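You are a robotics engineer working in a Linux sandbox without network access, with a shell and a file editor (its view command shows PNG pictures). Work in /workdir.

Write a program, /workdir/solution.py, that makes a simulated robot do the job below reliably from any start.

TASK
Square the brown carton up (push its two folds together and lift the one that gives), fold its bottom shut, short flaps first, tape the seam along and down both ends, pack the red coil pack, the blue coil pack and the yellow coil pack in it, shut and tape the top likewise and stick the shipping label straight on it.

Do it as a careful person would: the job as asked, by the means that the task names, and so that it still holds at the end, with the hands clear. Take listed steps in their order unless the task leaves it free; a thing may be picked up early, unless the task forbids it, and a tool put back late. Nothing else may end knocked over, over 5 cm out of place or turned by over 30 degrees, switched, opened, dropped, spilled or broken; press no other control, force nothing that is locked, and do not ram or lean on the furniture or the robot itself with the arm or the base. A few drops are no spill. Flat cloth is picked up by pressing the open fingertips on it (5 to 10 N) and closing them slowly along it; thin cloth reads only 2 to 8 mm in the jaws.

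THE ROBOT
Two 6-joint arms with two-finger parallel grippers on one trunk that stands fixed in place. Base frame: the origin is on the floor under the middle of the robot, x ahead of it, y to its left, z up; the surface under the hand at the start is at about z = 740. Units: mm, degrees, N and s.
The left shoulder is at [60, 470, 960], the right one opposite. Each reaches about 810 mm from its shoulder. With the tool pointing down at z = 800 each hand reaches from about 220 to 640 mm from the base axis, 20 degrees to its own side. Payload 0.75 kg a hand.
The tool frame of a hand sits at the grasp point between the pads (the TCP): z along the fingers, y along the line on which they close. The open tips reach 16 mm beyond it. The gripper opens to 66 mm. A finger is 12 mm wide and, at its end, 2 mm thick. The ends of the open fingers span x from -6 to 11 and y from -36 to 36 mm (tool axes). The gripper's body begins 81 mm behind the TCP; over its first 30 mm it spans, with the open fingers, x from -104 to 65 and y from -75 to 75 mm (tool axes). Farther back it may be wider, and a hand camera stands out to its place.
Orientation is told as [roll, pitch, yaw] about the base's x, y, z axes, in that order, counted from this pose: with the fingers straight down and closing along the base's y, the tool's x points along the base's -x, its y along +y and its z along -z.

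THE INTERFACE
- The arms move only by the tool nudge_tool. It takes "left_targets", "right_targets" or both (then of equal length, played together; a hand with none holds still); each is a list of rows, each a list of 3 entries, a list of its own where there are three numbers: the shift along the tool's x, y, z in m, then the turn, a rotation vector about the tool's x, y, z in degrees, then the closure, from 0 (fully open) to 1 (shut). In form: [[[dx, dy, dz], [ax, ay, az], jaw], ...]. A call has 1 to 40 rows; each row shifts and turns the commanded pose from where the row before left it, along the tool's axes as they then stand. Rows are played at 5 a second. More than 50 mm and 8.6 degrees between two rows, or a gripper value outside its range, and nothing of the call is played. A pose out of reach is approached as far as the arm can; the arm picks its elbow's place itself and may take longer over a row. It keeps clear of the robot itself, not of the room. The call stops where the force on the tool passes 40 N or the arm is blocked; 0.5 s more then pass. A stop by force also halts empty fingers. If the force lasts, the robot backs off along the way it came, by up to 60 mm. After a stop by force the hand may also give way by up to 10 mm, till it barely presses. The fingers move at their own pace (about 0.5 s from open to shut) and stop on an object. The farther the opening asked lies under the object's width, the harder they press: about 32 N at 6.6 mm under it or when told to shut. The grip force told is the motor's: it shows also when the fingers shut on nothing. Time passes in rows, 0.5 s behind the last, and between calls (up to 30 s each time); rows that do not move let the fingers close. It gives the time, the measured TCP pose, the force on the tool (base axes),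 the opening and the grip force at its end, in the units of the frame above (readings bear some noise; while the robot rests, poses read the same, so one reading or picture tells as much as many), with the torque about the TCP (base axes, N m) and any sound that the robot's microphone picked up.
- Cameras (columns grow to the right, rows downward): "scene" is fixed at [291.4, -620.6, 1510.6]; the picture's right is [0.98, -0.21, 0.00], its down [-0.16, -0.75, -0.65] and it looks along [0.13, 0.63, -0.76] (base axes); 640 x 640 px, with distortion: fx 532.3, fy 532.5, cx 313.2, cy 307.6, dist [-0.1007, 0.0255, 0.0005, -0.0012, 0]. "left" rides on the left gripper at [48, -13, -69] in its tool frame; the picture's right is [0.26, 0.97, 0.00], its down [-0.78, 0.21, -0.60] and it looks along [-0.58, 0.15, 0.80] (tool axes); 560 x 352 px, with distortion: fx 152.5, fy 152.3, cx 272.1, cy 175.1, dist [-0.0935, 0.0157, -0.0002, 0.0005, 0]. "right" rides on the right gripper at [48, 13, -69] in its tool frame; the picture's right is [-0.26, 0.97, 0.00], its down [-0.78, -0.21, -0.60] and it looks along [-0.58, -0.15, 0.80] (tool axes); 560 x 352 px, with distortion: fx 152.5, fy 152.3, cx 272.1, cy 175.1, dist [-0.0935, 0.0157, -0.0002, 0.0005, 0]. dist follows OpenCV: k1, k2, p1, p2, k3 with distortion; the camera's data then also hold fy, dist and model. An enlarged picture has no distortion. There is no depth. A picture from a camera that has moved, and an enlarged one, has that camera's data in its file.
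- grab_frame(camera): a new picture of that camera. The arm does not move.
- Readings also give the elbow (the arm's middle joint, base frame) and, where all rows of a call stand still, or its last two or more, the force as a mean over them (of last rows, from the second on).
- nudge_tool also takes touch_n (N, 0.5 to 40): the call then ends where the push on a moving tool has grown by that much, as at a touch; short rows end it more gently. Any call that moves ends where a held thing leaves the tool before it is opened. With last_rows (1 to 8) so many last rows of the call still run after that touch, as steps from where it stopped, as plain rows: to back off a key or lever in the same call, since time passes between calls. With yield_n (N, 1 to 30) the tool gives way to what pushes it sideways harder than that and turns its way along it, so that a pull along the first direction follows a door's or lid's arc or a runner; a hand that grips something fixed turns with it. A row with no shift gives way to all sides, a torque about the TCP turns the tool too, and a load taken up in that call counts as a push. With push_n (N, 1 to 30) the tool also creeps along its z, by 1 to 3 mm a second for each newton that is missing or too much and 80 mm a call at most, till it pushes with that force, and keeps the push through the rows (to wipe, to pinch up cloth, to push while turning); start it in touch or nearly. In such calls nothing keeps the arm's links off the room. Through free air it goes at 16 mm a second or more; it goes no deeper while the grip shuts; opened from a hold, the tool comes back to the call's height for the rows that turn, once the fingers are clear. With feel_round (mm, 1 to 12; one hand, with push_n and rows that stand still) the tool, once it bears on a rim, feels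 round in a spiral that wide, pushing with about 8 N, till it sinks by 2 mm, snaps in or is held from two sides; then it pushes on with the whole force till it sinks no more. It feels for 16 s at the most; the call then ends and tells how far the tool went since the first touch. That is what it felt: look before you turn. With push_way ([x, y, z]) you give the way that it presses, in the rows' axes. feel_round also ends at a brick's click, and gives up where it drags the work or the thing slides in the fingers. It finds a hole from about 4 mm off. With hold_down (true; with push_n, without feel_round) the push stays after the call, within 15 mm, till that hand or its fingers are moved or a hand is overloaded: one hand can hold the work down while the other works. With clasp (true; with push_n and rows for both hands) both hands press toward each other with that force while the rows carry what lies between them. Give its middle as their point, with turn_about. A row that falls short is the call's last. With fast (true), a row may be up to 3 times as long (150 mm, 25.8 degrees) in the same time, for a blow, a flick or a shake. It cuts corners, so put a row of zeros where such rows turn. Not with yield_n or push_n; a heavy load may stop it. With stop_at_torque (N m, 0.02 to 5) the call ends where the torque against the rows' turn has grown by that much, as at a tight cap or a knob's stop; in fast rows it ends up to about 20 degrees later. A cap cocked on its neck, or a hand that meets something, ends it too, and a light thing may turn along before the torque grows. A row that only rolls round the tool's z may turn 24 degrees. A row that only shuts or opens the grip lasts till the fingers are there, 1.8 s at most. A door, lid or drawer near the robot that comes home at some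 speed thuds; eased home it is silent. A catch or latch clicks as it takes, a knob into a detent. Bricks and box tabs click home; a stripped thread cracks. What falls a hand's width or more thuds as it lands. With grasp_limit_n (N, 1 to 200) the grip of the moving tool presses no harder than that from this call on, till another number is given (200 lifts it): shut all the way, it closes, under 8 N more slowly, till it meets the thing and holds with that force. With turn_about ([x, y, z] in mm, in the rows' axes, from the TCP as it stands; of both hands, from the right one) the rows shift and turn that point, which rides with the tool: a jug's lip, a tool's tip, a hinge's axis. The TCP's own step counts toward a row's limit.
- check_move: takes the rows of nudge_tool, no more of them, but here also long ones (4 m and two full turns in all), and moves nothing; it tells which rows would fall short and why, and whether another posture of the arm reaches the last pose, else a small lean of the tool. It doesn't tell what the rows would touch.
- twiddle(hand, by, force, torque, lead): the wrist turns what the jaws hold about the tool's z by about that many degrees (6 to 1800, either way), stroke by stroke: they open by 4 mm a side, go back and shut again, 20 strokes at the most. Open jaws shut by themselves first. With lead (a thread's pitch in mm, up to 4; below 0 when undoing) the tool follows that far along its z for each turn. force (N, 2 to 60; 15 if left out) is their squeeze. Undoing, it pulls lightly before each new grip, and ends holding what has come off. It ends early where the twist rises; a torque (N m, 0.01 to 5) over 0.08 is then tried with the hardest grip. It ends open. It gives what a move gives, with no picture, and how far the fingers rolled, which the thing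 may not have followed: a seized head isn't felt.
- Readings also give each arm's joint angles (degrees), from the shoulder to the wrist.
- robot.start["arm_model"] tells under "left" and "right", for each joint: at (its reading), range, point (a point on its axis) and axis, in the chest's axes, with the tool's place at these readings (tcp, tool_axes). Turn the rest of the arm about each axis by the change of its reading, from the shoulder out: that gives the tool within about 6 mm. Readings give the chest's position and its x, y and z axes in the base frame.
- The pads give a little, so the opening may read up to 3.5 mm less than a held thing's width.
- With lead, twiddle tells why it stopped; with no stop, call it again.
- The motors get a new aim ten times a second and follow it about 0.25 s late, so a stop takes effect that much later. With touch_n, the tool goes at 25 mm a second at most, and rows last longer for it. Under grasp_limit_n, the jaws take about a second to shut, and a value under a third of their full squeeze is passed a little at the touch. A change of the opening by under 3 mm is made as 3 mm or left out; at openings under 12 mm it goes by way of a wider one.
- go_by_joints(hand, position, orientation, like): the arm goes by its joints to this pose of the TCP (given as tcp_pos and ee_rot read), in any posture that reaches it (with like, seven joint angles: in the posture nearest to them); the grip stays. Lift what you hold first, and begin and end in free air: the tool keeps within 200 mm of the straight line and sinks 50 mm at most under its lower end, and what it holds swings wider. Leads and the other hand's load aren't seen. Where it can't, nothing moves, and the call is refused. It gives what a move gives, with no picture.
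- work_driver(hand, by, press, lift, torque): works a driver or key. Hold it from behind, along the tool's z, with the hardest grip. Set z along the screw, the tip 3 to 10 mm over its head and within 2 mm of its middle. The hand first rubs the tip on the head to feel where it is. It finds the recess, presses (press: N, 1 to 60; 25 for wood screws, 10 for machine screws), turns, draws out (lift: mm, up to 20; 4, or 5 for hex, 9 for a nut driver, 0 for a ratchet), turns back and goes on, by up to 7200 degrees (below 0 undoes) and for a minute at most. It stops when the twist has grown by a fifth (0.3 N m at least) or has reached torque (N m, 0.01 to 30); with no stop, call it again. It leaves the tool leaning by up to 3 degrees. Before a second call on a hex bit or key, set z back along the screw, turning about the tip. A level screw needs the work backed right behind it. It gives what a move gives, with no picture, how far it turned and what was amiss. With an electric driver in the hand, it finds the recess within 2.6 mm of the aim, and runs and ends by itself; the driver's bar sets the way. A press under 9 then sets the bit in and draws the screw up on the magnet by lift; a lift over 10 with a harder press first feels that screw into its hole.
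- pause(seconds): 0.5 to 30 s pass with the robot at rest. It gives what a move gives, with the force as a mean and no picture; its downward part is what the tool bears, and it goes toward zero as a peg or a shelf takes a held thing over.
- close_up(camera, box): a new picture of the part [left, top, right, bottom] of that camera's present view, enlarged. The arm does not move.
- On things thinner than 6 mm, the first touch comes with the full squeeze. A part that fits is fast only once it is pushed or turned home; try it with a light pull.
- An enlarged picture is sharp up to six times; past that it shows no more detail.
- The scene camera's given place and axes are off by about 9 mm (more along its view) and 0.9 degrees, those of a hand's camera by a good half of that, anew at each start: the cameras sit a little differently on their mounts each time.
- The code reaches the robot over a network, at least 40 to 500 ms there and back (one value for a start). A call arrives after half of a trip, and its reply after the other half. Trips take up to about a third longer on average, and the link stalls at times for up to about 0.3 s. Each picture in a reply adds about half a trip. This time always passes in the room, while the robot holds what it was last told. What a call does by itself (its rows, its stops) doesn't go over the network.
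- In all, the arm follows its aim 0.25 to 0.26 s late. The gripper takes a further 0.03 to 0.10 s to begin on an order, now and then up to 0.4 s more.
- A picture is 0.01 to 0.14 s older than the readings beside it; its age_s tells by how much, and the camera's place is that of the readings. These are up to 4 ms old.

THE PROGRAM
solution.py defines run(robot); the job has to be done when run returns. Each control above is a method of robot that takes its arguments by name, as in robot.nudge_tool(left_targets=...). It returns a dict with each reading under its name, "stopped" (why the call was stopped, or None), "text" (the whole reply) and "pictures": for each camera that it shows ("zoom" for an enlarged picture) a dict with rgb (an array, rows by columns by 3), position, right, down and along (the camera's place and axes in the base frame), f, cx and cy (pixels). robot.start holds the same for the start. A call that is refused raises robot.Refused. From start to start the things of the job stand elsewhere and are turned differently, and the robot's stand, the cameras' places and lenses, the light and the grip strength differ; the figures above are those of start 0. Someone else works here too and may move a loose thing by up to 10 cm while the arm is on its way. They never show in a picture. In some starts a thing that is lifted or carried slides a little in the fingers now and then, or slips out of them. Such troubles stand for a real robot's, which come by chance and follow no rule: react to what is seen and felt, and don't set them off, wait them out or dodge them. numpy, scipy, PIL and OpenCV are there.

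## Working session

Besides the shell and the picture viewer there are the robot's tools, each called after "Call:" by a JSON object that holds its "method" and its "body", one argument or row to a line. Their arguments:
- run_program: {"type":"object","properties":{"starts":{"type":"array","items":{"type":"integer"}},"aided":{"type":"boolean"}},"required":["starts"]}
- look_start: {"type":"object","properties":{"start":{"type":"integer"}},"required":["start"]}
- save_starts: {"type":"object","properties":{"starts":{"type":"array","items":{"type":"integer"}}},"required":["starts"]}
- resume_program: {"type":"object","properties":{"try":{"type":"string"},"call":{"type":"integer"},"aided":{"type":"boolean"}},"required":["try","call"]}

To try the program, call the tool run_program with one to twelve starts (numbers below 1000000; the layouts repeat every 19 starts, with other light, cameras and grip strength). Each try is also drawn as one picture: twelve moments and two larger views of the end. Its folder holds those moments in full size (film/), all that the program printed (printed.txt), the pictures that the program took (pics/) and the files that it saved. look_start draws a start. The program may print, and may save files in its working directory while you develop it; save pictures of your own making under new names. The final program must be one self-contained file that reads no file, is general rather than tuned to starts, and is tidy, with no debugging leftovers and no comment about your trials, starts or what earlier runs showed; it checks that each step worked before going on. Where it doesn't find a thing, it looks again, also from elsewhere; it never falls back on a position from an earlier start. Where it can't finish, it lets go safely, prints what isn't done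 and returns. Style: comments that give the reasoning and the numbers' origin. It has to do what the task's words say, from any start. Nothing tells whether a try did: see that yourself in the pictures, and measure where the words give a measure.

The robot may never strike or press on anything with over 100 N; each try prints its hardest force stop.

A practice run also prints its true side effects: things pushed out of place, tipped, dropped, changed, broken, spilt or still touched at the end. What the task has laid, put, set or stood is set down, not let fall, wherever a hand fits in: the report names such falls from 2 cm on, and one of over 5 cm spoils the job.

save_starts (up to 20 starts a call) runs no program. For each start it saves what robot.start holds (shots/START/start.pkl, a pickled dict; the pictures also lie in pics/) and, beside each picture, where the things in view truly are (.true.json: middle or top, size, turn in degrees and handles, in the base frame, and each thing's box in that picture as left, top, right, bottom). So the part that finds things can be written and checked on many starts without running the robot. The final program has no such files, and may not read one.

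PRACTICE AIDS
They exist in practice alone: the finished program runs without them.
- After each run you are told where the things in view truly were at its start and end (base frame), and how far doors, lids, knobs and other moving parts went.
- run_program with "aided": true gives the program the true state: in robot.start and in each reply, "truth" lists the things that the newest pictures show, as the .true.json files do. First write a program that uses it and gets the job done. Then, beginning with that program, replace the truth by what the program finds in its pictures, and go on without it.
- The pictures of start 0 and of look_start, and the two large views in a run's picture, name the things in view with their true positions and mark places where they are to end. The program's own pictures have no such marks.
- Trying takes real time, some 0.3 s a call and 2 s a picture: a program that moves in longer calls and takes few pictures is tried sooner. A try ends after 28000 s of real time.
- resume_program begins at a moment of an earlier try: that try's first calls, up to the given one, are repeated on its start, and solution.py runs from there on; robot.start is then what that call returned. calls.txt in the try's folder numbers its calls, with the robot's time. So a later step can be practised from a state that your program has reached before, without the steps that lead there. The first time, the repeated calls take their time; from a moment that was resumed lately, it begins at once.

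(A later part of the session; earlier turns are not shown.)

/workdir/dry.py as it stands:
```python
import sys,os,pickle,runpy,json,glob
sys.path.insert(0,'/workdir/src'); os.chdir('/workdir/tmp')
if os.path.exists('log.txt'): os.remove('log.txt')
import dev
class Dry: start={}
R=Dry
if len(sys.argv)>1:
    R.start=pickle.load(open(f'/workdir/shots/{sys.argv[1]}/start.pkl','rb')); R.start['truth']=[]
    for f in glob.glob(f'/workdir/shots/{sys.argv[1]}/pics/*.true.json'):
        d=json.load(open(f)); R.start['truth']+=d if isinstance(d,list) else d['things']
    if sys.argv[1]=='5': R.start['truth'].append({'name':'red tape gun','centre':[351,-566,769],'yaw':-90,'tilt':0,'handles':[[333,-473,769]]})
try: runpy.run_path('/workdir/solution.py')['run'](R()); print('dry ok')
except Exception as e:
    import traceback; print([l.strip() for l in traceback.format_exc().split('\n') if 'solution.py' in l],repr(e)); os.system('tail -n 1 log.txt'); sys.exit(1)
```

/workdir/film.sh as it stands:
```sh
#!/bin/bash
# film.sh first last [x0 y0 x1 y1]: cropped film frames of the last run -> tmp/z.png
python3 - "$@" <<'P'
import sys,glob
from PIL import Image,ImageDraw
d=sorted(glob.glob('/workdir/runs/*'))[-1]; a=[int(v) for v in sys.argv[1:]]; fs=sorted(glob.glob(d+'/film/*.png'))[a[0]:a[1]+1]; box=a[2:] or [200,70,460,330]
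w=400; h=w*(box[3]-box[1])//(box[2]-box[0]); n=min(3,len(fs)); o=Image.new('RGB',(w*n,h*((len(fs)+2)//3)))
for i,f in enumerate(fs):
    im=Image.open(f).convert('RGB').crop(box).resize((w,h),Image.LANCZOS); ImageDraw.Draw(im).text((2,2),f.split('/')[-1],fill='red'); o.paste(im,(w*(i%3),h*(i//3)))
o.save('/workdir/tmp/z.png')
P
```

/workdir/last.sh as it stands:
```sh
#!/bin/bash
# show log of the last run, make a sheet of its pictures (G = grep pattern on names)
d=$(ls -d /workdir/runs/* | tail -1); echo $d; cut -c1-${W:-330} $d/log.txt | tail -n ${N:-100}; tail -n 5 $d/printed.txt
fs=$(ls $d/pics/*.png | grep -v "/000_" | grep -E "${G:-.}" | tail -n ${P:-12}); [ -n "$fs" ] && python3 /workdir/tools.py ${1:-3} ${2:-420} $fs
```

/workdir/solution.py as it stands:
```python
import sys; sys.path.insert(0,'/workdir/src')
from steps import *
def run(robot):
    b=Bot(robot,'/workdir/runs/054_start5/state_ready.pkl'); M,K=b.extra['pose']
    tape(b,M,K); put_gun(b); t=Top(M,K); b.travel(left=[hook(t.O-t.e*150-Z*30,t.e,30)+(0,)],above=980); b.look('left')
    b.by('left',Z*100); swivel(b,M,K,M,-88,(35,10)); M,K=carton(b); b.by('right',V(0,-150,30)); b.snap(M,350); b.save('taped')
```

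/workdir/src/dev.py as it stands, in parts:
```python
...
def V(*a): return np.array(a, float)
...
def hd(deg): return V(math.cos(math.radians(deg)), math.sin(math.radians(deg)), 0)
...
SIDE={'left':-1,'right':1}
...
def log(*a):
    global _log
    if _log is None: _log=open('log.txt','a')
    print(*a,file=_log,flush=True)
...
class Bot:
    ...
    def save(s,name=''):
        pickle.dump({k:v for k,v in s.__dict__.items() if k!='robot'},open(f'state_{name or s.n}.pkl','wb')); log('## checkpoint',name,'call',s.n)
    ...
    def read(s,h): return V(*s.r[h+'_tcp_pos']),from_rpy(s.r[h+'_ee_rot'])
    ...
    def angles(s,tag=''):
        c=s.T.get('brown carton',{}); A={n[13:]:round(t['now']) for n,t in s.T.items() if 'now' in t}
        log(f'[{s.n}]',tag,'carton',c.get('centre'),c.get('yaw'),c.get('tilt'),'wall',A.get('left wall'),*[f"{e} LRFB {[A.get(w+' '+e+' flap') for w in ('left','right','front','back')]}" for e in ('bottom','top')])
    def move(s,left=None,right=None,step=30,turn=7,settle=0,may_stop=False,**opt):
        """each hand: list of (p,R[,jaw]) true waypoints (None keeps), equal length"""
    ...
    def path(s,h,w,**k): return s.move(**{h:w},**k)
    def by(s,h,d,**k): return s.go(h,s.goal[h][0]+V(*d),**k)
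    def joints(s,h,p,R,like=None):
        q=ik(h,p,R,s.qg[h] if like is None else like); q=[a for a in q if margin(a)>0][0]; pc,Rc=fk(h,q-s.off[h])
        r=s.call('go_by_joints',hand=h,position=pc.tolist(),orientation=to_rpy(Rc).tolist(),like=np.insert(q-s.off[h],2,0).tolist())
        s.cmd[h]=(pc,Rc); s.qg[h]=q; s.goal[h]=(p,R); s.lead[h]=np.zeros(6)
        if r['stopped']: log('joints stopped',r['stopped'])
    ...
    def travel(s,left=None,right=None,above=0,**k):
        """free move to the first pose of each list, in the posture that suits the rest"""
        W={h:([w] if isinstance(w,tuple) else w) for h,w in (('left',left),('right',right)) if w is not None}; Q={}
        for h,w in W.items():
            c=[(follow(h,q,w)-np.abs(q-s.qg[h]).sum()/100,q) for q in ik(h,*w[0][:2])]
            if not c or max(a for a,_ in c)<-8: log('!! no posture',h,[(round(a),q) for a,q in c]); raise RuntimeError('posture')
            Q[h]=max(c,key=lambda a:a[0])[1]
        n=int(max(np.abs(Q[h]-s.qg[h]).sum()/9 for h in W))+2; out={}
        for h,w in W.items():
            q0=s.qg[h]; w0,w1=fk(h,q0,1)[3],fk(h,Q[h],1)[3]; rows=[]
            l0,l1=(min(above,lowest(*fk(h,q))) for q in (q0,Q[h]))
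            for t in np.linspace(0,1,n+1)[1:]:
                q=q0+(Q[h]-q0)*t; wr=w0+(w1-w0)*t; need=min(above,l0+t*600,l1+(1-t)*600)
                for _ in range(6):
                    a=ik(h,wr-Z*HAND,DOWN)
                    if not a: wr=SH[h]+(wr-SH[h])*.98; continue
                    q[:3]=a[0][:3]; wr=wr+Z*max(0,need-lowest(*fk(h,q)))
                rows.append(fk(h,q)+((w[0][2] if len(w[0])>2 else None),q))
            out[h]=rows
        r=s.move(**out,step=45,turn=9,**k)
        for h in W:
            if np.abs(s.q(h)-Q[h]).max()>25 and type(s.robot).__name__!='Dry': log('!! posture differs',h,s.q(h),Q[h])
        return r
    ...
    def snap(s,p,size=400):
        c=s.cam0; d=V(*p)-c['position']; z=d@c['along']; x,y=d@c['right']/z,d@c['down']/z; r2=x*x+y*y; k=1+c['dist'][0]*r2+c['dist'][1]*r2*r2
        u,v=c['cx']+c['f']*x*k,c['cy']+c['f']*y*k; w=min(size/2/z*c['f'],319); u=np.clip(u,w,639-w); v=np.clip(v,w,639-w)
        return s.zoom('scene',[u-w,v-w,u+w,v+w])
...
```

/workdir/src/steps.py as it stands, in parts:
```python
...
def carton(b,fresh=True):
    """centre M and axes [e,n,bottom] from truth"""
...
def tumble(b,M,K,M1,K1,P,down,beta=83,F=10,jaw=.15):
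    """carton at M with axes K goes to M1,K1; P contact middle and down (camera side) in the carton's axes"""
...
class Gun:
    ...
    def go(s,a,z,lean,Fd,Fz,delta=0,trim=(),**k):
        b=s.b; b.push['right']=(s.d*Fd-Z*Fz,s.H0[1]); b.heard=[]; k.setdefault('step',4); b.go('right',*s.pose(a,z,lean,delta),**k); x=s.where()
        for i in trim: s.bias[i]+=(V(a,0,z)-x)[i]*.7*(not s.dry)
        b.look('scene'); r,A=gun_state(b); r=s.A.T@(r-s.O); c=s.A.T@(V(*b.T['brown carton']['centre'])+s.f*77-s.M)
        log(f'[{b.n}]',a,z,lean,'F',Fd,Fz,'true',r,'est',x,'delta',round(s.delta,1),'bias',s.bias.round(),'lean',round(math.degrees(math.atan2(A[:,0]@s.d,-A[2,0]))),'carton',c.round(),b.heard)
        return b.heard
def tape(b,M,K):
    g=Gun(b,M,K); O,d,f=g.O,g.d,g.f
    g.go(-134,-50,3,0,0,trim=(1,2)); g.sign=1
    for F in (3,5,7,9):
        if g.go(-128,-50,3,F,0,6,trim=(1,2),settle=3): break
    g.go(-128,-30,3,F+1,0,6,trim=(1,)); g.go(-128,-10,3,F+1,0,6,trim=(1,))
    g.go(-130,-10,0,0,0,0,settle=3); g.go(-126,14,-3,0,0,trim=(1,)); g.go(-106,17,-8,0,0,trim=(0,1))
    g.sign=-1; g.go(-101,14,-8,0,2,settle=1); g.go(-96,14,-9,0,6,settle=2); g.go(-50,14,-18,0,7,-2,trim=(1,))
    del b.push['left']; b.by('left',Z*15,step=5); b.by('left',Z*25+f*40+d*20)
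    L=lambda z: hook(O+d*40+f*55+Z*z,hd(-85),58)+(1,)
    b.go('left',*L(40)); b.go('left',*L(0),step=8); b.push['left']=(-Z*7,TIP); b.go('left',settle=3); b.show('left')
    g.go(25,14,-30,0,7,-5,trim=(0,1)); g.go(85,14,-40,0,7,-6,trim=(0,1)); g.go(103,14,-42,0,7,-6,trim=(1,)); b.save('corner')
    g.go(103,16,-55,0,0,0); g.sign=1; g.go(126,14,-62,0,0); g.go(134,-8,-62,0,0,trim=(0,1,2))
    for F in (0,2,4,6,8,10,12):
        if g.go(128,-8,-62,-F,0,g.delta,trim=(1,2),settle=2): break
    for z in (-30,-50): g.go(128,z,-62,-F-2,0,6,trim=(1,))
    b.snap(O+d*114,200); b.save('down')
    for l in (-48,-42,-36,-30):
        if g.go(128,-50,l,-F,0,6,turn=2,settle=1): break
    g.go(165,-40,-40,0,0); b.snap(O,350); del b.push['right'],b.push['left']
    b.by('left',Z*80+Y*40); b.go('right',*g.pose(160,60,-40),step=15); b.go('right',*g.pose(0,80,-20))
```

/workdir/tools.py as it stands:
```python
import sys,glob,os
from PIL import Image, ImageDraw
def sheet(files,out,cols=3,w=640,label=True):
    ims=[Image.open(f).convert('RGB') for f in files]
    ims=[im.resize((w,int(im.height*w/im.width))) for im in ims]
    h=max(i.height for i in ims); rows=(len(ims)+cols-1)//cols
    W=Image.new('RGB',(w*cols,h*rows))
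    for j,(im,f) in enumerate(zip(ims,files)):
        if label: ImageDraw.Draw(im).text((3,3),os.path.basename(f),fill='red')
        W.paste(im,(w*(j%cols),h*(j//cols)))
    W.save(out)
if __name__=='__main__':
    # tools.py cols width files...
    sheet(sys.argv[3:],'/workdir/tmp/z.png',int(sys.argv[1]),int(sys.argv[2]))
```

View /workdir/tmp/z.png

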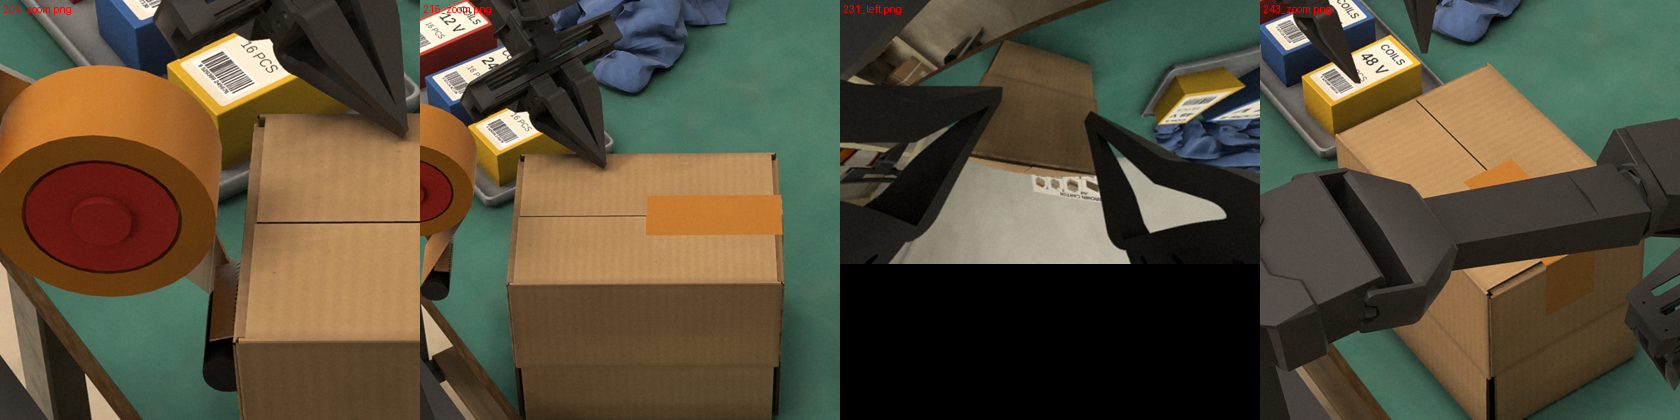

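```bash
cd /workdir && python3 - <<'P'
s=open('src/steps.py').read()
i=s.index("    g.sign=-1; g.go(-101"); j=s.index("    del b.push['left']; b.by('left',Z*15")
s=s[:i]+"    g.go(-101,14,-8,0,2,settle=1); g.go(-96,14,-9,1,6,2,settle=2); g.go(-50,14,-18,2,7,6,trim=(1,))\n"+s[j:]
i=s.index("    g.go(25,14,-30"); j=s.index("    b.snap(O+d*114,200); b.save('down')")
s=s[:i]+'''    g.go(25,14,-30,2,7,6,trim=(0,1)); g.go(85,14,-40,2,7,6,trim=(0,1)); g.go(103,14,-42,2,7,6,trim=(1,)); b.save('corner')
    g.go(103,16,-55,0,0,0); g.sign=-1; g.go(126,14,-62,0,0); g.go(134,-8,-62,0,0,trim=(0,1,2))
    for F in (0,3,6,9,12,15,18):
        if g.go(128,-8,-62,-F,0,g.delta,trim=(1,2),settle=2): break
    for z in (-30,-50): g.go(128,z,-62,-F-2,0,-6,trim=(1,))
'''+s[j:]
s=s.replace("g.go(128,-50,l,-F,0,6,turn=2","g.go(128,-50,l,-F,0,-6,turn=2")
open('src/steps.py','w').write(s)
P
python3 dry.py
```

```text
dry ok
```

Call:
{"method": "resume_program", "body": {
  "try": "054_start5",
  "call": 113,
  "aided": true
}}

```text
start 5: the program ran to its end; ended at 476 s after 87 calls; force stops 0; side effects: none; picture: runs/057_start5/film.png
truly, at the start (base frame, mm): brown carton middle [412.0, -144.0, 742.0], turned -83.0 degrees; red coil pack middle [423.0, 302.0, 766.0], turned -88.0 degrees; brown carton inside top [368.0, -150.0, 819.0], turned -83.0 degrees; blue coil pack middle [425.0, 214.0, 766.0], turned -90.0 degrees; yellow coil pack middle [426.0, 126.0, 766.0], turned -87.0 degrees; shipping label middle [619.0, -307.0, 815.0], turned -84.0 degrees; grey pack tray middle [425.0, 214.0, 747.0], turned -89.0 degrees; brown carton front bottom flap middle [324.0, -156.0, 742.0], turned to 0.0 degrees (shut 90.0, open 0.0); brown carton left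 bottom flap middle [324.0, -121.0, 749.0], turned to 0.0 degrees (shut 90.0, open 0.0); brown carton left wall middle [408.0, -110.0, 749.0], turned to 2.0 degrees (shut 90.0, open 0.0); brown carton back bottom flap middle [344.0, -305.0, 751.0], turned to 0.2 degrees (shut 90.0, open 0.0); brown carton back wall middle [432.0, -293.0, 751.0], turned to 178.0 degrees (shut 90.0, open 0.0); blue work shirt middle [625.0, 288.0, 784.0], its own corners (two of the hem, then the upper outer ends) [[533.0, 280.0, 743.0], [636.0, 306.0, 742.0], [545.0, 164.0, 752.0], [558.0, 347.0, 741.0]], the middle of its top edge [734.0, 257.0, 745.0], 12% lying open; brown carton right wall middle [436.0, -328.0, 744.0], turned to 2.0 degrees (shut 90.0, open 0.0); brown carton left top flap middle [492.0, -99.0, 749.0], turned to 0.0 degrees (shut 90.0, open 0.0); brown carton front top flap middle [501.0, -133.0, 742.0], turned to 0.0 degrees (shut 90.0, open 0.0)
truly, at the end (base frame, mm): brown carton middle [306.0, -174.0, 866.0], turned -88.0 degrees; red coil pack middle [423.0, 302.0, 766.0], turned -88.0 degrees; brown carton inside top [382.0, -171.0, 911.0], turned -88.0 degrees; blue coil pack middle [425.0, 214.0, 766.0], turned -90.0 degrees; yellow coil pack middle [426.0, 126.0, 766.0], turned -87.0 degrees; shipping label middle [619.0, -307.0, 815.0], turned -84.0 degrees; brown carton left bottom flap middle [379.0, -97.0, 913.0], turned to 89.9 degrees (shut 90.0, open 0.0); brown carton left wall middle [378.0, -59.0, 866.0], turned to 89.7 degrees (shut 90.0, open 0.0); brown carton front bottom flap middle [344.0, -172.0, 917.0], turned to 90.2 degrees (shut 90.0, open 0.0); brown carton back bottom flap middle [421.0, -170.0, 917.0], turned to 90.2 degrees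 (shut 90.0, open 0.0); brown carton left top flap middle [378.0, -59.0, 782.0], turned to -0.0 degrees (shut 90.0, open 0.0); brown carton back wall middle [459.0, -168.0, 866.0], turned to 90.3 degrees (shut 90.0, open 0.0); brown carton right wall middle [387.0, -283.0, 866.0], turned to 89.7 degrees (shut 90.0, open 0.0); brown carton right bottom flap middle [385.0, -245.0, 913.0], turned to 89.9 degrees (shut 90.0, open 0.0); brown carton front top flap middle [305.0, -174.0, 778.0], turned to -0.5 degrees (shut 90.0, open 0.0); red tape gun middle [345.0, -565.0, 769.0], turned -90.0 degrees
truly, parts that move: brown carton front bottom flap turns from 90 (shut) to 0 (open) degrees: 0 at the start, 0 to 90.4 on the way, 90.2 at the end; brown carton left bottom flap turns from 90 (shut) to 0 (open) degrees: 0 at the start, 0 to 90.1 on the way, 89.9 at the end; brown carton left wall turns from 90 (shut) to 0 (open) degrees: 2 at the start, 2 to 89.7 on the way, 89.7 at the end; brown carton back bottom flap turns from 90 (shut) to 0 (open) degrees: 0.2 at the start, 0.2 to 90.3 on the way, 90.2 at the end; brown carton back wall turns from 90 (shut) to 0 (open) degrees: 178 at the start, 90.3 to 178 on the way, 90.3 at the end; brown carton right wall turns from 90 (shut) to 0 (open) degrees: 2 at the start, 2 to 89.7 on the way, 89.7 at the end; brown carton left top flap turns from 90 (shut) to 0 (open) degrees: 0 at the start, 0 to 0 on the way, -0 at the end; brown carton front top flap turns from 90 (shut) to 0 (open) degrees: 0 at the start, -0.8 to 0 on the way, -0.5 at the end
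```

```bash
cd /workdir && G='zoom|left' W=200 ./last.sh 4 420 | grep -v " gun "
```

```text
/workdir/runs/057_start5
resumed /workdir/runs/054_start5/state_ready.pkl 113
[115] -134 -50 3 F 0 0 true [-132.8    3.2  -40.9] est [-133.8    2.   -40.6] delta 0.0 bias [ 0. -1. -7.] lean 3 carton [-0.  2. -0.] []
[117] -128 -50 3 F 3 0 true [-127.9    1.3  -50.8] est [-126.2   -1.2  -48.7] delta 4.8 bias [ 0. -1. -8.] lean 3 carton [-0.  2. -0.] ['rip']
[119] -128 -30 3 F 4 0 true [-128.7    0.5  -31.9] est [-126.2   -2.3  -30.2] delta 4.8 bias [ 0.  1. -8.] lean 3 carton [-0.  2. -0.] ['rip']
[121] -128 -10 3 F 4 0 true [-128.9    2.   -12.9] est [-126.    -1.   -10.9] delta 4.8 bias [ 0.  2. -8.] lean 3 carton [-0.  2. -0.] ['rip']
[123] -130 -10 0 F 0 0 true [-131.3    4.   -15.1] est [-129.2    1.   -12.4] delta 0.0 bias [ 0.  2. -8.] lean -1 carton [-0.  2. -0.] []
[125] -126 14 -3 F 0 0 true [-129.     2.4    8.7] est [-126.2   -0.7   11.3] delta 0.0 bias [ 0.  2. -8.] lean -4 carton [-0.  2. -0.] []
[127] -106 17 -8 F 0 0 true [-108.7    5.8   14.1] est [-107.2    1.9   16.1] delta 0.0 bias [ 1.  1. -8.] lean -8 carton [-0.  2. -0.] []
[129] -101 14 -8 F 0 2 true [-105.6    4.9   14.9] est [-103.9    0.9   16.4] delta 0.0 bias [ 1.  1. -8.] lean -9 carton [-0.  2. -0.] ['rip']
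[131] -96 14 -9 F 1 6 true [-91.1   2.6  14.3] est [-88.6   1.   16.2] delta 0.0 bias [ 1.  1. -8.] lean -8 carton [-0.  2. -0.] ['rip']
[133] -50 14 -18 F 2 7 true [-41.2   2.5  14. ] est [-38.3   3.   14.9] delta 2.4 bias [ 1. -1. -8.] lean -16 carton [-0.  2. -0.] ['rip', 'rip']
[138]  l [382.4 -86.6 934.1] err [ 6.6 -2.   9.6] [-1.3 -0.7  0.7] F [ 5. -4. 28.] w 0.0 q [ 52.  36.  81.  74.  29. -90.]
[140] 25 14 -30 F 2 7 true [15.2 -3.1 14.9] est [14.7 -0.9 15.2] delta 6 bias [ 8. -1. -8.] lean -32 carton [ 1.  3. -0.] ['rip', 'rip', 'rip']
[142] 85 14 -40 F 2 7 true [83.1 -1.1 14.3] est [82.8  1.1 14.8] delta 6 bias [10. -1. -8.] lean -42 carton [ 1.  3. -0.] ['rip', 'rip', 'rip', 'rip']
[144] 103 14 -42 F 2 7 true [104.5  -2.2  13.8] est [103.8   0.7  14.5] delta 6 bias [10. -2. -8.] lean -44 carton [ 1.  3. -0.] ['rip']
## checkpoint corner call 144
[146] 103 16 -55 F 0 0 true [110.7  -6.4  14. ] est [110.6  -2.3  15.1] delta 0.0 bias [10. -2. -8.] lean -55 carton [ 1.  3. -0.] []
[148] 126 14 -62 F 0 0 true [133.2  -5.2  10.8] est [133.8  -1.9  12.2] delta -0.0 bias [10. -2. -8.] lean -62 carton [ 1.  3. -0.] []
[150] 134 -8 -62 F 0 0 true [142.1  -5.3 -11.5] est [141.9  -1.9  -9.1] delta -0.0 bias [ 4. -0. -7.] lean -62 carton [ 1.  3. -0.] []
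[152] 128 -8 -62 F 0 0 true [131.5  -3.8 -14.5] est [130.7   0.2 -11.7] delta -0.0 bias [ 4. -1. -4.] lean -62 carton [ 1.  3. -0.] []
[154] 128 -8 -62 F -3 0 true [128.3  -3.7 -10.5] est [128.4  -0.6  -8.2] delta -0.0 bias [ 4. -0. -4.] lean -62 carton [ 1.  3. -0.] []
[156] 128 -8 -62 F -6 0 true [128.7  -2.3 -10.5] est [128.4   0.1  -7.5] delta -1.0 bias [ 4. -0. -4.] lean -61 carton [ 1.  3. -0.] []
[158] 128 -8 -62 F -9 0 true [127.4   0.3  -9.9] est [129.    1.1  -8.5] delta -4.8 bias [ 4. -1. -4.] lean -60 carton [ 1.  3. -0.] []
[160] 128 -8 -62 F -12 0 true [127.5   0.4  -9.4] est [129.6   0.4  -7.7] delta -6 bias [ 4. -1. -4.] lean -62 carton [ 1.  3. -0.] ['rip']
[162] 128 -30 -62 F -14 0 true [127.7  -0.3 -25.1] est [129.3   0.4 -22.8] delta -6 bias [ 4. -2. -4.] lean -63 carton [ 1.  3. -0.] ['rip']
[164] 128 -50 -62 F -14 0 true [128.1  -4.  -45.2] est [129.3  -1.5 -43.2] delta -6 bias [ 4. -1. -4.] lean -63 carton [ 1.  3. -0.] ['rip']
## checkpoint down call 165
[167] 128 -50 -48 F -12 0 true [125.4  -2.2 -48.4] est [126.7  -0.7 -46.9] delta -6 bias [ 4. -1. -4.] lean -50 carton [-1.  2. -0.] []
[169] 128 -50 -42 F -12 0 true [125.7  -1.2 -49.4] est [125.2   0.7 -46.4] delta -6 bias [ 4. -1. -4.] lean -44 carton [-1.  2. -0.] []
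[170] note: heard: snap
[171] 128 -50 -36 F -12 0 true [126.7  -1.5 -49.1] est [124.7   1.7 -45.4] delta -6 bias [ 4. -1. -4.] lean -38 carton [-1.  2. -0.] ['snap']
[173] 165 -40 -40 F 0 0 true [184.7  -0.5 -52.6] est [181.1   0.9 -47.8] delta -4.8 bias [ 4. -1. -4.] lean -34 carton [-1.  2. -0.] []
carton [ 382.4 -171.   866.1] e [   4. -100.    0.] bottom [  0.   0. 100.] 5 res 0.5
## checkpoint taped call 200
```

View /workdir/tmp/z.png

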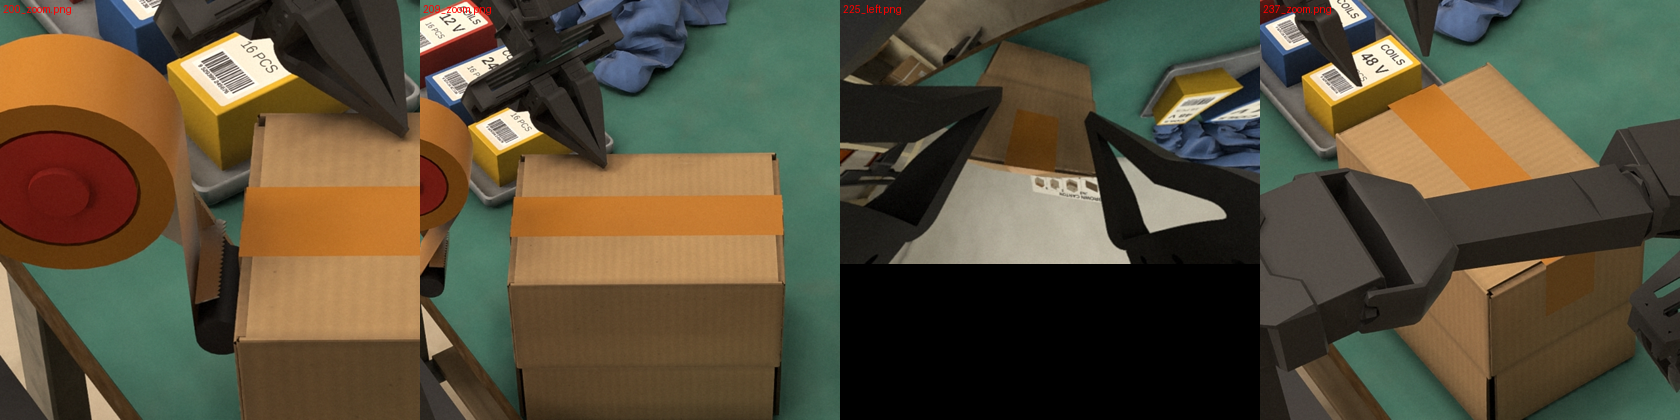

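```bash
cd /workdir
cat runs/034_start5/solution.py | head -12; cat runs/034_start5/log.txt | cut -c1-200 | head -12; cat runs/043_start5/solution.py | head -8
```

```text
import sys; sys.path.insert(0,'/workdir/src')
from steps import *
def run(robot):
    b=Bot(robot,'/workdir/runs/029_start5/state_sq.pkl')
    M,K=carton(b); e=hd(-90)
    tumble(b,M,K,V(380,-110,866),np.stack([e,np.cross(Z,e),Z],1),V(0,42,5),-Y); b.angles(); b.snap(M,600)
    M,K=carton(b); b.save('stand')
    short_flaps(b,M,K,1); b.snap(M+Z*50,500); M,K=carton(b); b.save('short')
    long_flaps(b,M,K); b.snap(M+Z*50,500); M,K=carton(b); b.save('long')
resumed /workdir/runs/029_start5/state_sq.pkl 16
carton [ 420.  -148.5  818.5] e [ 11. -99.  -0.] bottom [-99. -11.   0.] 4 res 5.5
[20]  l [402.2 -19.3 862.6] err [ 1.1 -0.1 -2.4] [0.3 0.3 0.1] F [-10.  22.   1.] w 56.2 q [  42.   45.   98.  128.   57. -152.]
[20]  r [ 429.3 -278.4  863.9] err [ 0.3  0.5 -1.1] [ 0.8  0.7 -0.7] F [ 11. -14.  -6.] w 55.9 q [  -1.   41.  110.   81.   88. -150.]
[27] turned carton [305.0, -118.0, 891.0] -92.0 86 wall 95 bottom LRFB [0, 0, 0, 0] top LRFB [0, 0, 1, 0]
[28]  l [430.7  20.9 872.5] err [4.2 0.3 5.5] [-0.2 -0.2  0.2] F [-12.  17.   8.] w 55.9 q [ 32.  52.  88. 110.  74. -53.]
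[28]  r [ 428.8 -239.   871.6] err [2.3 1.7 4.6] [ 0.8 -0.1 -0.6] F [ -8. -12.   9.] w 55.4 q [  5.  44. 108.  89.  91. -62.]
[29]  carton [307.0, -115.0, 866.0] -92.0 90 wall 95 bottom LRFB [0, 0, 0, 0] top LRFB [0, 0, 1, 0]
carton [ 384.  -113.1  866.1] e [  -1. -100.   -0.] bottom [ -0.   0. 100.] 5 res 5.0
## checkpoint stand call 31
[34] short 45 carton [309.0, -115.0, 866.0] -92.0 90 wall 94 bottom LRFB [55, 44, -1, -2] top LRFB [0, 0, 1, 1]
[35] short 90 carton [305.0, -115.0, 866.0] -93.0 90 wall 92 bottom LRFB [124, 112, -1, -1] top LRFB [0, 0, 1, -2]
import sys; sys.path.insert(0,'/workdir/src')
from steps import *
def run(robot):
    b=Bot(robot,'/workdir/runs/042_start5/state_shut.pkl'); M,K=b.extra['pose']
    K1=rot(Z,11)@K; tumble(b,M,K,V(320,-215,866),K1,V(0,0,20),-Z,F=9); M,K=carton(b)
    b.by('left',V(-20,60,80)); b.by('right',V(0,-60,100)); b.look('scene'); b.save('moved')
    take_gun(b); P,u=b.extra['gun home']; b.snap(b.goal['right'][0]-Z*80,500)
    for a in (10,20,30,0): b.go('right',R=tilt(u,a,x=u),settle=2); b.gun(tag=f'tilt {a}')
```

```bash
cd /workdir && cat > solution.py <<'E'
import sys; sys.path.insert(0,'/workdir/src')
from steps import *
def run(robot):
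    b=Bot(robot,'/workdir/runs/057_start5/state_taped.pkl'); M,K=b.extra['pose']; e=hd(-90)
    b.by('left',V(0,60,40))
    K1=np.stack([e,-Z,X],1); tumble(b,M,K,V(390,-150,819),K1,V(0,-25,15),-Z); b.angles(); b.snap(M,600); M,K=carton(b); b.save('lying')
    b.move(**{h:(b.goal[h][0]+Z*60,None) for h in SIDE})
    K1=np.stack([e,-X,-Z],1); tumble(b,M,K,V(390,-150,795),K1,V(0,-25,-30),Z); b.angles(); b.snap(M,600); M,K=carton(b); b.save('upright')
E
python3 dry.py
```

```text
dry ok
```

Call:
{"method": "resume_program", "body": {
  "try": "057_start5",
  "call": 200,
  "aided": true
}}

```text
start 5: the program ran to its end; ended at 533 s after 31 calls; force stops 0; side effects: none; picture: runs/058_start5/film.png
truly, at the start (base frame, mm): brown carton middle [412.0, -144.0, 742.0], turned -83.0 degrees; red coil pack middle [423.0, 302.0, 766.0], turned -88.0 degrees; brown carton inside top [368.0, -150.0, 819.0], turned -83.0 degrees; blue coil pack middle [425.0, 214.0, 766.0], turned -90.0 degrees; yellow coil pack middle [426.0, 126.0, 766.0], turned -87.0 degrees; shipping label middle [619.0, -307.0, 815.0], turned -84.0 degrees; grey pack tray middle [425.0, 214.0, 747.0], turned -89.0 degrees; brown carton front bottom flap middle [324.0, -156.0, 742.0], turned to 0.0 degrees (shut 90.0, open 0.0); brown carton left bottom flap middle [324.0, -121.0, 749.0], turned to 0.0 degrees (shut 90.0, open 0.0); brown carton left wall middle [408.0, -110.0, 749.0], turned to 2.0 degrees (shut 90.0, open 0.0); brown carton back bottom flap middle [344.0, -305.0, 751.0], turned to 0.2 degrees (shut 90.0, open 0.0); brown carton back wall middle [432.0, -293.0, 751.0], turned to 178.0 degrees (shut 90.0, open 0.0); blue work shirt middle [625.0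, 288.0, 784.0], its own corners (two of the hem, then the upper outer ends) [[533.0, 280.0, 743.0], [636.0, 306.0, 742.0], [545.0, 164.0, 752.0], [558.0, 347.0, 741.0]], the middle of its top edge [734.0, 257.0, 745.0], 12% lying open; brown carton right wall middle [436.0, -328.0, 744.0], turned to 2.0 degrees (shut 90.0, open 0.0); brown carton left top flap middle [492.0, -99.0, 749.0], turned to 0.0 degrees (shut 90.0, open 0.0); brown carton front top flap middle [501.0, -133.0, 742.0], turned to 0.0 degrees (shut 90.0, open 0.0)
truly, at the end (base frame, mm): brown carton middle [393.0, -149.0, 895.0], turned -93.0 degrees; red coil pack middle [423.0, 302.0, 766.0], turned -88.0 degrees; blue coil pack middle [425.0, 214.0, 766.0], turned -90.0 degrees; yellow coil pack middle [426.0, 138.0, 766.0], turned -93.0 degrees; shipping label middle [619.0, -307.0, 815.0], turned -84.0 degrees; grey pack tray middle [425.0, 214.0, 747.0], turned -89.0 degrees; blue work shirt middle [625.0, 288.0, 784.0], its own corners (two of the hem, then the upper outer ends) [[533.0, 280.0, 743.0], [636.0, 306.0, 742.0], [545.0, 164.0, 752.0], [558.0, 347.0, 741.0]], the middle of its top edge [734.0, 257.0, 745.0], 12% lying open; grey work shirt middle [638.0, -621.0, 786.0], its own corners (two of the hem, then the upper outer ends) [[733.0, -662.0, 742.0], [704.0, -645.0, 741.0], [735.0, -581.0, 770.0], [733.0, -594.0, 744.0]], the middle of its top edge [580.0, -599.0, 820.0], 12% lying open; red tape gun middle [345.0, -567.0, 769.0], turned -90.0 degrees; brown carton left wall middle [398.0, -37.0, 818.0], turned to 89.7 degrees (shut 90.0, open 0.0); brown carton left bottom flap middle [443.0, -78.0, 819.0], turned to 89.9 degrees (shut 90.0, open 0.0); brown carton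 left top flap middle [313.0, -33.0, 818.0], turned to -0.0 degrees (shut 90.0, open 0.0); brown carton front bottom flap middle [443.0, -151.0, 857.0], turned to 90.2 degrees (shut 90.0, open 0.0); brown carton back bottom flap middle [443.0, -152.0, 780.0], turned to 90.1 degrees (shut 90.0, open 0.0); brown carton back wall middle [393.0, -149.0, 742.0], turned to 90.3 degrees (shut 90.0, open 0.0); brown carton front top flap middle [304.0, -144.0, 896.0], turned to -0.5 degrees (shut 90.0, open 0.0)
truly, parts that move: brown carton front bottom flap turns from 90 (shut) to 0 (open) degrees: 0 at the start, 0 to 90.4 on the way, 90.2 at the end; brown carton left bottom flap turns from 90 (shut) to 0 (open) degrees: 0 at the start, 0 to 90.1 on the way, 89.9 at the end; brown carton left wall turns from 90 (shut) to 0 (open) degrees: 2 at the start, 2 to 89.7 on the way, 89.7 at the end; brown carton back bottom flap turns from 90 (shut) to 0 (open) degrees: 0.2 at the start, 0.2 to 90.3 on the way, 90.1 at the end; brown carton back wall turns from 90 (shut) to 0 (open) degrees: 178 at the start, 90.3 to 178 on the way, 90.3 at the end; brown carton right wall turns from 90 (shut) to 0 (open) degrees: 2 at the start, 2 to 89.7 on the way, 89.7 at the end; brown carton left top flap turns from 90 (shut) to 0 (open) degrees: 0 at the start, 0 to 0 on the way, -0 at the end; brown carton front top flap turns from 90 (shut) to 0 (open) degrees: 0 at the start, -0.8 to 0 on the way, -0.5 at the end
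```

```bash
cd /workdir && W=200 ./last.sh 4 420 ; ./film.sh 1 9 150 100 470 420
```

```text
/workdir/runs/058_start5
resumed /workdir/runs/057_start5/state_taped.pkl 200
[204]  l [354.  -42.1 882.9] err [ 1.8 -0.6 -2.7] [ 0.4 -0.1  0. ] F [-9. 20.  2.] w 56.4 q [  48.   41.  101.  129.   56. -152.]
[204]  r [ 360.7 -301.7  886.9] err [-1.9  0.8  1.3] [ 0.9  0.4 -0.4] F [  6. -12.  -4.] w 55.6 q [  -6.   30.  129.   81.   87. -159.]
[211] turned carton [390.0, -151.0, 938.0] -94.0 179 wall 90 bottom LRFB [90, 90, 90, 90] top LRFB [0, 0, -1, 2]
[212]  l [416.1 -19.6 846.5] err [ 6.6 -0.2  6.5] [-0.3 -0.5  0.3] F [-12.  17.   8.] w 55.9 q [ 38.  57.  83. 115.  71. -54.]
[212]  r [ 410.4 -280.   845.6] err [0.9 0.6 5.6] [ 1.2 -0.4 -0.4] F [ -6. -11.  12.] w 54.9 q [ -1.  47. 111.  83.  94. -69.]
[213]  carton [393.0, -149.0, 895.0] -93.0 180 wall 90 bottom LRFB [90, 90, 90, 90] top LRFB [0, 0, 0, 2]
carton [ 392.8 -149.   818.2] e [  -5. -100.    0.] bottom [100.  -5.   0.] 4 res 0.8
## checkpoint lying call 215
[218] note: right hand out of reach, approached as far as the arm can: row 7 (row 7: the arm can't take that pose from this posture; short by 3.0 mm and 2.0 degrees)
!! posture differs left [ 36.7  20.1 101.6  25.3  -4.  -60.6] [ 40.3  42.6 110.5 -48.8 -71.5 -70. ]
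!! posture differs right [ -9.5   1.1 122.4   4.9   0.7 -84.5] [ -9.9  35.2 137.5 -90.1 -90.  -82.7]
[220]  l [555.2  83.2 955.5] err [190.5 100.  112.2] [-5.4 59.8 58.6] F [-10.   5.   5.] w 55.9 q [ 39.  28.  94.  39.  -7. -74.]
[220]  r [ 553.5 -540.2  944. ] err [ 201.6 -262.4  100.7] [-12.5  36.2 -88.6] F [-11.   2.   1.] w 55.6 q [ -8.   8. 122.   3.  -8. -82.]
[221] note: right hand out of reach, approached as far as the arm can: row 3 (row 3: the arm can't take that pose from this posture; short by 8.0 mm and 0.0 degrees)
[222] note: right hand out of reach, approached as far as the arm can: row 1 (row 1: the arm can't take that pose from this posture; short by 9.0 mm and 3.0 degrees)
[223] note: right hand out of reach, approached as far as the arm can: row 1 (row 1: the arm can't take that pose from this posture; short by 3.0 mm and 4.0 degrees)
[224] note: right hand out of reach, approached as far as the arm can: row 1 (row 1: the arm can't take that pose from this posture; short by 4.0 mm and 4.0 degrees)
[227] turned carton [393.0, -149.0, 895.0] -93.0 180 wall 90 bottom LRFB [90, 90, 90, 90] top LRFB [0, 0, 0, 2]
[228]  l [546.1 122.2 863.8] err [131.1 141.5  38.3] [ 7.2 29.4 56.4] F [ 4. -3.  6.] w 55.9 q [  34.   34.  104.  169.   23. -148.]
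[228]  r [ 522.5 -646.7  882.1] err [ 107.5 -366.    56.6] [-44.3   2.3 -77.9] F [0. 1. 3.] w 55.6 q [ -29.   18.  121.  113.   21. -160.]
[229]  carton [393.0, -149.0, 895.0] -93.0 180 wall 90 bottom LRFB [90, 90, 90, 90] top LRFB [0, 0, 0, 2]
carton [ 393.  -149.   818.4] e [  -4. -100.    0.] bottom [100.  -4.   0.] 3 res 0.6
## checkpoint upright call 231
```

View /workdir/tmp/z.png

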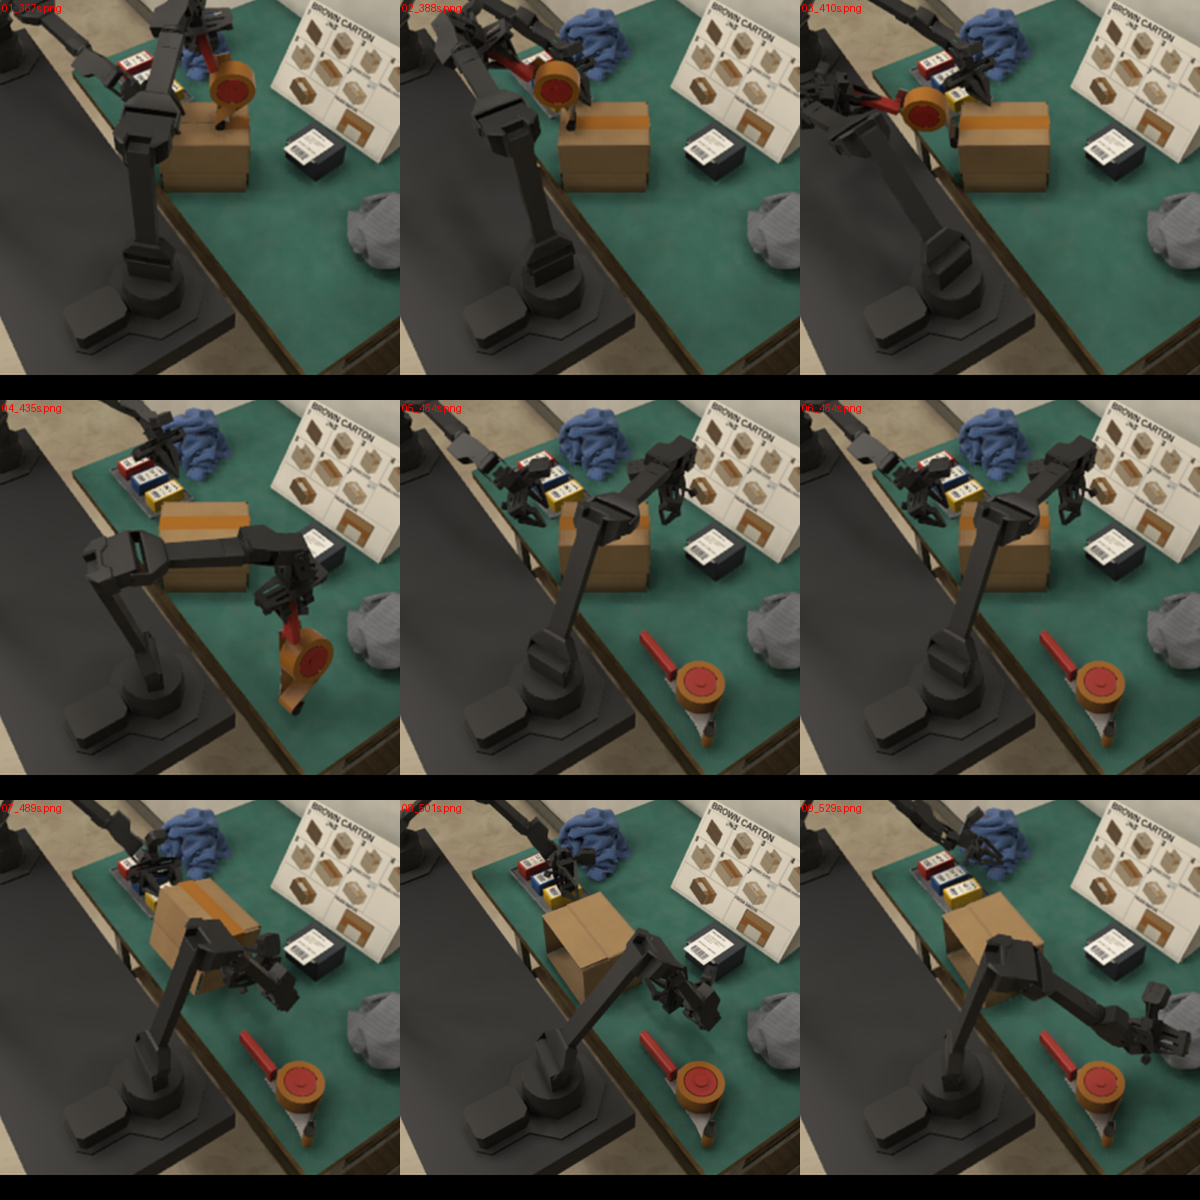

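```bash
cd /workdir
python3 - <<'P'
s=open('/workdir/src/dev.py').read()
s=s.replace("""        r=s.move(**out,step=45,turn=9,**k)
""","""        for h in list(out):
            rows=out[h]; low=[i for i,w in enumerate(rows[:-1]) if abs(w[3][4])<22]
            if low:
                if low[0]: s.move(**{h:rows[:low[0]]},step=45,turn=9)
                w=rows[low[-1]+1]; s.joints(h,w[0],w[1],w[3]); s.move(**{h:rows[low[-1]+1:]},step=45,turn=9,**k); del out[h]
        r=s.move(**out,step=45,turn=9,**k) if out else None
""")
open('/workdir/src/dev.py','w').write(s)
P
cat > solution.py <<'E'
import sys; sys.path.insert(0,'/workdir/src')
from steps import *
def run(robot):
    b=Bot(robot,'/workdir/runs/058_start5/state_lying.pkl'); M,K=b.extra['pose']; e=hd(-90)
    b.move(**{h:(b.goal[h][0]+Z*60,None) for h in SIDE})
    K1=np.stack([e,-X,-Z],1); tumble(b,M,K,V(390,-130,795),K1,V(0,-25,-30),Z); b.angles(); b.snap(M,600); M,K=carton(b); b.save('upright')
    log([t for n,t in b.T.items() if 'goal' in n or 'pack' in n])
E
python3 dry.py
```

```text
dry ok
```

Call:
{"method": "resume_program", "body": {
  "try": "058_start5",
  "call": 215,
  "aided": true
}}

```text
start 5: the program ran to its end; ended at 547 s after 20 calls; force stops 0; side effects: none; picture: runs/059_start5/film.png
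truly, at the start (base frame, mm): brown carton middle [412.0, -144.0, 742.0], turned -83.0 degrees; red coil pack middle [423.0, 302.0, 766.0], turned -88.0 degrees; brown carton inside top [368.0, -150.0, 819.0], turned -83.0 degrees; blue coil pack middle [425.0, 214.0, 766.0], turned -90.0 degrees; yellow coil pack middle [426.0, 126.0, 766.0], turned -87.0 degrees; shipping label middle [619.0, -307.0, 815.0], turned -84.0 degrees; grey pack tray middle [425.0, 214.0, 747.0], turned -89.0 degrees; brown carton front bottom flap middle [324.0, -156.0, 742.0], turned to 0.0 degrees (shut 90.0, open 0.0); brown carton left bottom flap middle [324.0, -121.0, 749.0], turned to 0.0 degrees (shut 90.0, open 0.0); brown carton left wall middle [408.0, -110.0, 749.0], turned to 2.0 degrees (shut 90.0, open 0.0); brown carton back bottom flap middle [344.0, -305.0, 751.0], turned to 0.2 degrees (shut 90.0, open 0.0); brown carton back wall middle [432.0, -293.0, 751.0], turned to 178.0 degrees (shut 90.0, open 0.0); blue work shirt middle [625.0, 288.0, 784.0], its own corners (two of the hem, then the upper outer ends) [[533.0, 280.0, 743.0], [636.0, 306.0, 742.0], [545.0, 164.0, 752.0], [558.0, 347.0, 741.0]], the middle of its top edge [734.0, 257.0, 745.0], 12% lying open; brown carton right wall middle [436.0, -328.0, 744.0], turned to 2.0 degrees (shut 90.0, open 0.0); brown carton left top flap middle [492.0, -99.0, 749.0], turned to 0.0 degrees (shut 90.0, open 0.0); brown carton front top flap middle [501.0, -133.0, 742.0], turned to 0.0 degrees (shut 90.0, open 0.0)
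truly, at the end (base frame, mm): brown carton middle [475.0, -135.0, 792.0], turned -92.0 degrees; red coil pack middle [423.0, 302.0, 766.0], turned -88.0 degrees; blue coil pack middle [425.0, 216.0, 766.0], turned -91.0 degrees; yellow coil pack middle [430.0, 149.0, 771.0], turned -117.0 degrees; shipping label middle [619.0, -307.0, 815.0], turned -84.0 degrees; brown carton right top flap middle [395.0, -245.0, 877.0], turned to -0.0 degrees (shut 90.0, open 0.0); brown carton left top flap middle [401.0, -21.0, 877.0], turned to -0.0 degrees (shut 90.0, open 0.0); brown carton left wall middle [401.0, -21.0, 792.0], turned to 89.6 degrees (shut 90.0, open 0.0); brown carton right wall middle [394.0, -245.0, 792.0], turned to 89.6 degrees (shut 90.0, open 0.0); brown carton left bottom flap middle [400.0, -59.0, 746.0], turned to 89.8 degrees (shut 90.0, open 0.0); brown carton front top flap middle [475.0, -135.0, 881.0], turned to -0.5 degrees (shut 90.0, open 0.0); brown carton back top flap middle [322.0, -131.0, 881.0], turned to 1.3 degrees (shut 90.0, open 0.0); grey pack tray middle [425.0, 214.0, 747.0], turned -89.0 degrees; brown carton back wall middle [321.0, -131.0, 792.0], turned to 90.4 degrees (shut 90.0, open 0.0); brown carton front bottom flap middle [436.0, -134.0, 742.0], turned to 90.1 degrees (shut 90.0, open 0.0); brown carton back bottom flap middle [359.0, -132.0, 742.0], turned to 90.0 degrees (shut 90.0, open 0.0)
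truly, parts that move: brown carton front bottom flap turns from 90 (shut) to 0 (open) degrees: 0 at the start, 0 to 90.2 on the way, 90.1 at the end; brown carton left bottom flap turns from 90 (shut) to 0 (open) degrees: 0 at the start, 0 to 89.9 on the way, 89.8 at the end; brown carton left wall turns from 90 (shut) to 0 (open) degrees: 2 at the start, 2 to 89.7 on the way, 89.6 at the end; brown carton back bottom flap turns from 90 (shut) to 0 (open) degrees: 0.2 at the start, 0.2 to 90.2 on the way, 90 at the end; brown carton back wall turns from 90 (shut) to 0 (open) degrees: 178 at the start, 90.3 to 178 on the way, 90.4 at the end; brown carton right wall turns from 90 (shut) to 0 (open) degrees: 2 at the start, 2 to 89.7 on the way, 89.6 at the end; brown carton left top flap turns from 90 (shut) to 0 (open) degrees: 0 at the start, 0 to 0 on the way, -0 at the end; brown carton front top flap turns from 90 (shut) to 0 (open) degrees: 0 at the start, -0.6 to 0 on the way, -0.5 at the end
```

```bash
cd /workdir && W=900 ./last.sh 4 420 ; ./film.sh 3 11 150 100 470 420
```

```text
/workdir/runs/059_start5
resumed /workdir/runs/058_start5/state_lying.pkl 215
[224]  l [361.9 -16.9 830.7] err [ -2.8  -0.1 -12.6] [ 0.9  0.9 -0.2] F [-6. 14.  1.] w 55.9 q [ 45.  51. 102. -45. -69. -71.]
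[224]  r [ 349.  -276.9  838. ] err [-2.9  0.9 -5.3] [-0.1  0.8  0.3] F [-6. -7.  7.] w 55.6 q [ -1.  43. 136. -81. -89. -88.]
[231] turned carton [473.0, -137.0, 851.0] -92.0 91 wall 90 bottom LRFB [90, 90, 90, 90] top LRFB [0, 0, 0, 1]
[232]  l [411.5  -2.4 830.3] err [-3.5 -3.   4.8] [-0.8  0.4 -0.9] F [-17.  22.  14.] w 57.2 q [ 38.  52.  92. -62. -64.  31.]
[232]  r [ 418.3 -262.7  825.7] err [ 3.3 -2.1  0.2] [ 0.7 -0.5 -1. ] F [ -6. -10.  12.] w 55.9 q [  1.  45. 115. -90. -83.  19.]
[233]  carton [475.0, -135.0, 792.0] -92.0 90 wall 90 bottom LRFB [90, 90, 90, 90] top LRFB [0, 0, 0, 1]
carton [ 397.8 -133.   792. ] e [  -3. -100.    0.] bottom [   0.    0. -100.] 4 res 0.4
## checkpoint upright call 235
[{'name': 'red coil pack', 'centre': [423.0, 302.0, 766.0], 'size': [54.0, 104.0, 44.0], 'yaw': -88.0, 'tilt': 0, 'foot_top_z': [744.0, 788.0]}, {'name': 'blue coil pack', 'centre': [425.0, 216.0, 766.0], 'size': [54.0, 104.0, 44.0], 'yaw': -91.0, 'tilt': 0, 'foot_top_z': [744.0, 788.0]}, {'name': 'yellow coil pack', 'centre': [430.0, 149.0, 771.0], 'size': [54.0, 104.0, 44.0], 'yaw': -117.0, 'tilt': 90, 'foot_top_z': [744.0, 798.0]}, {'name': 'grey pack tray', 'centre': [425.0, 214.0, 747.0], 'size': [270.0, 150.0, 14.0], 'yaw': -89.0, 'tilt': 0, 'foot_top_z': [740.0, 754.0]}]
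```

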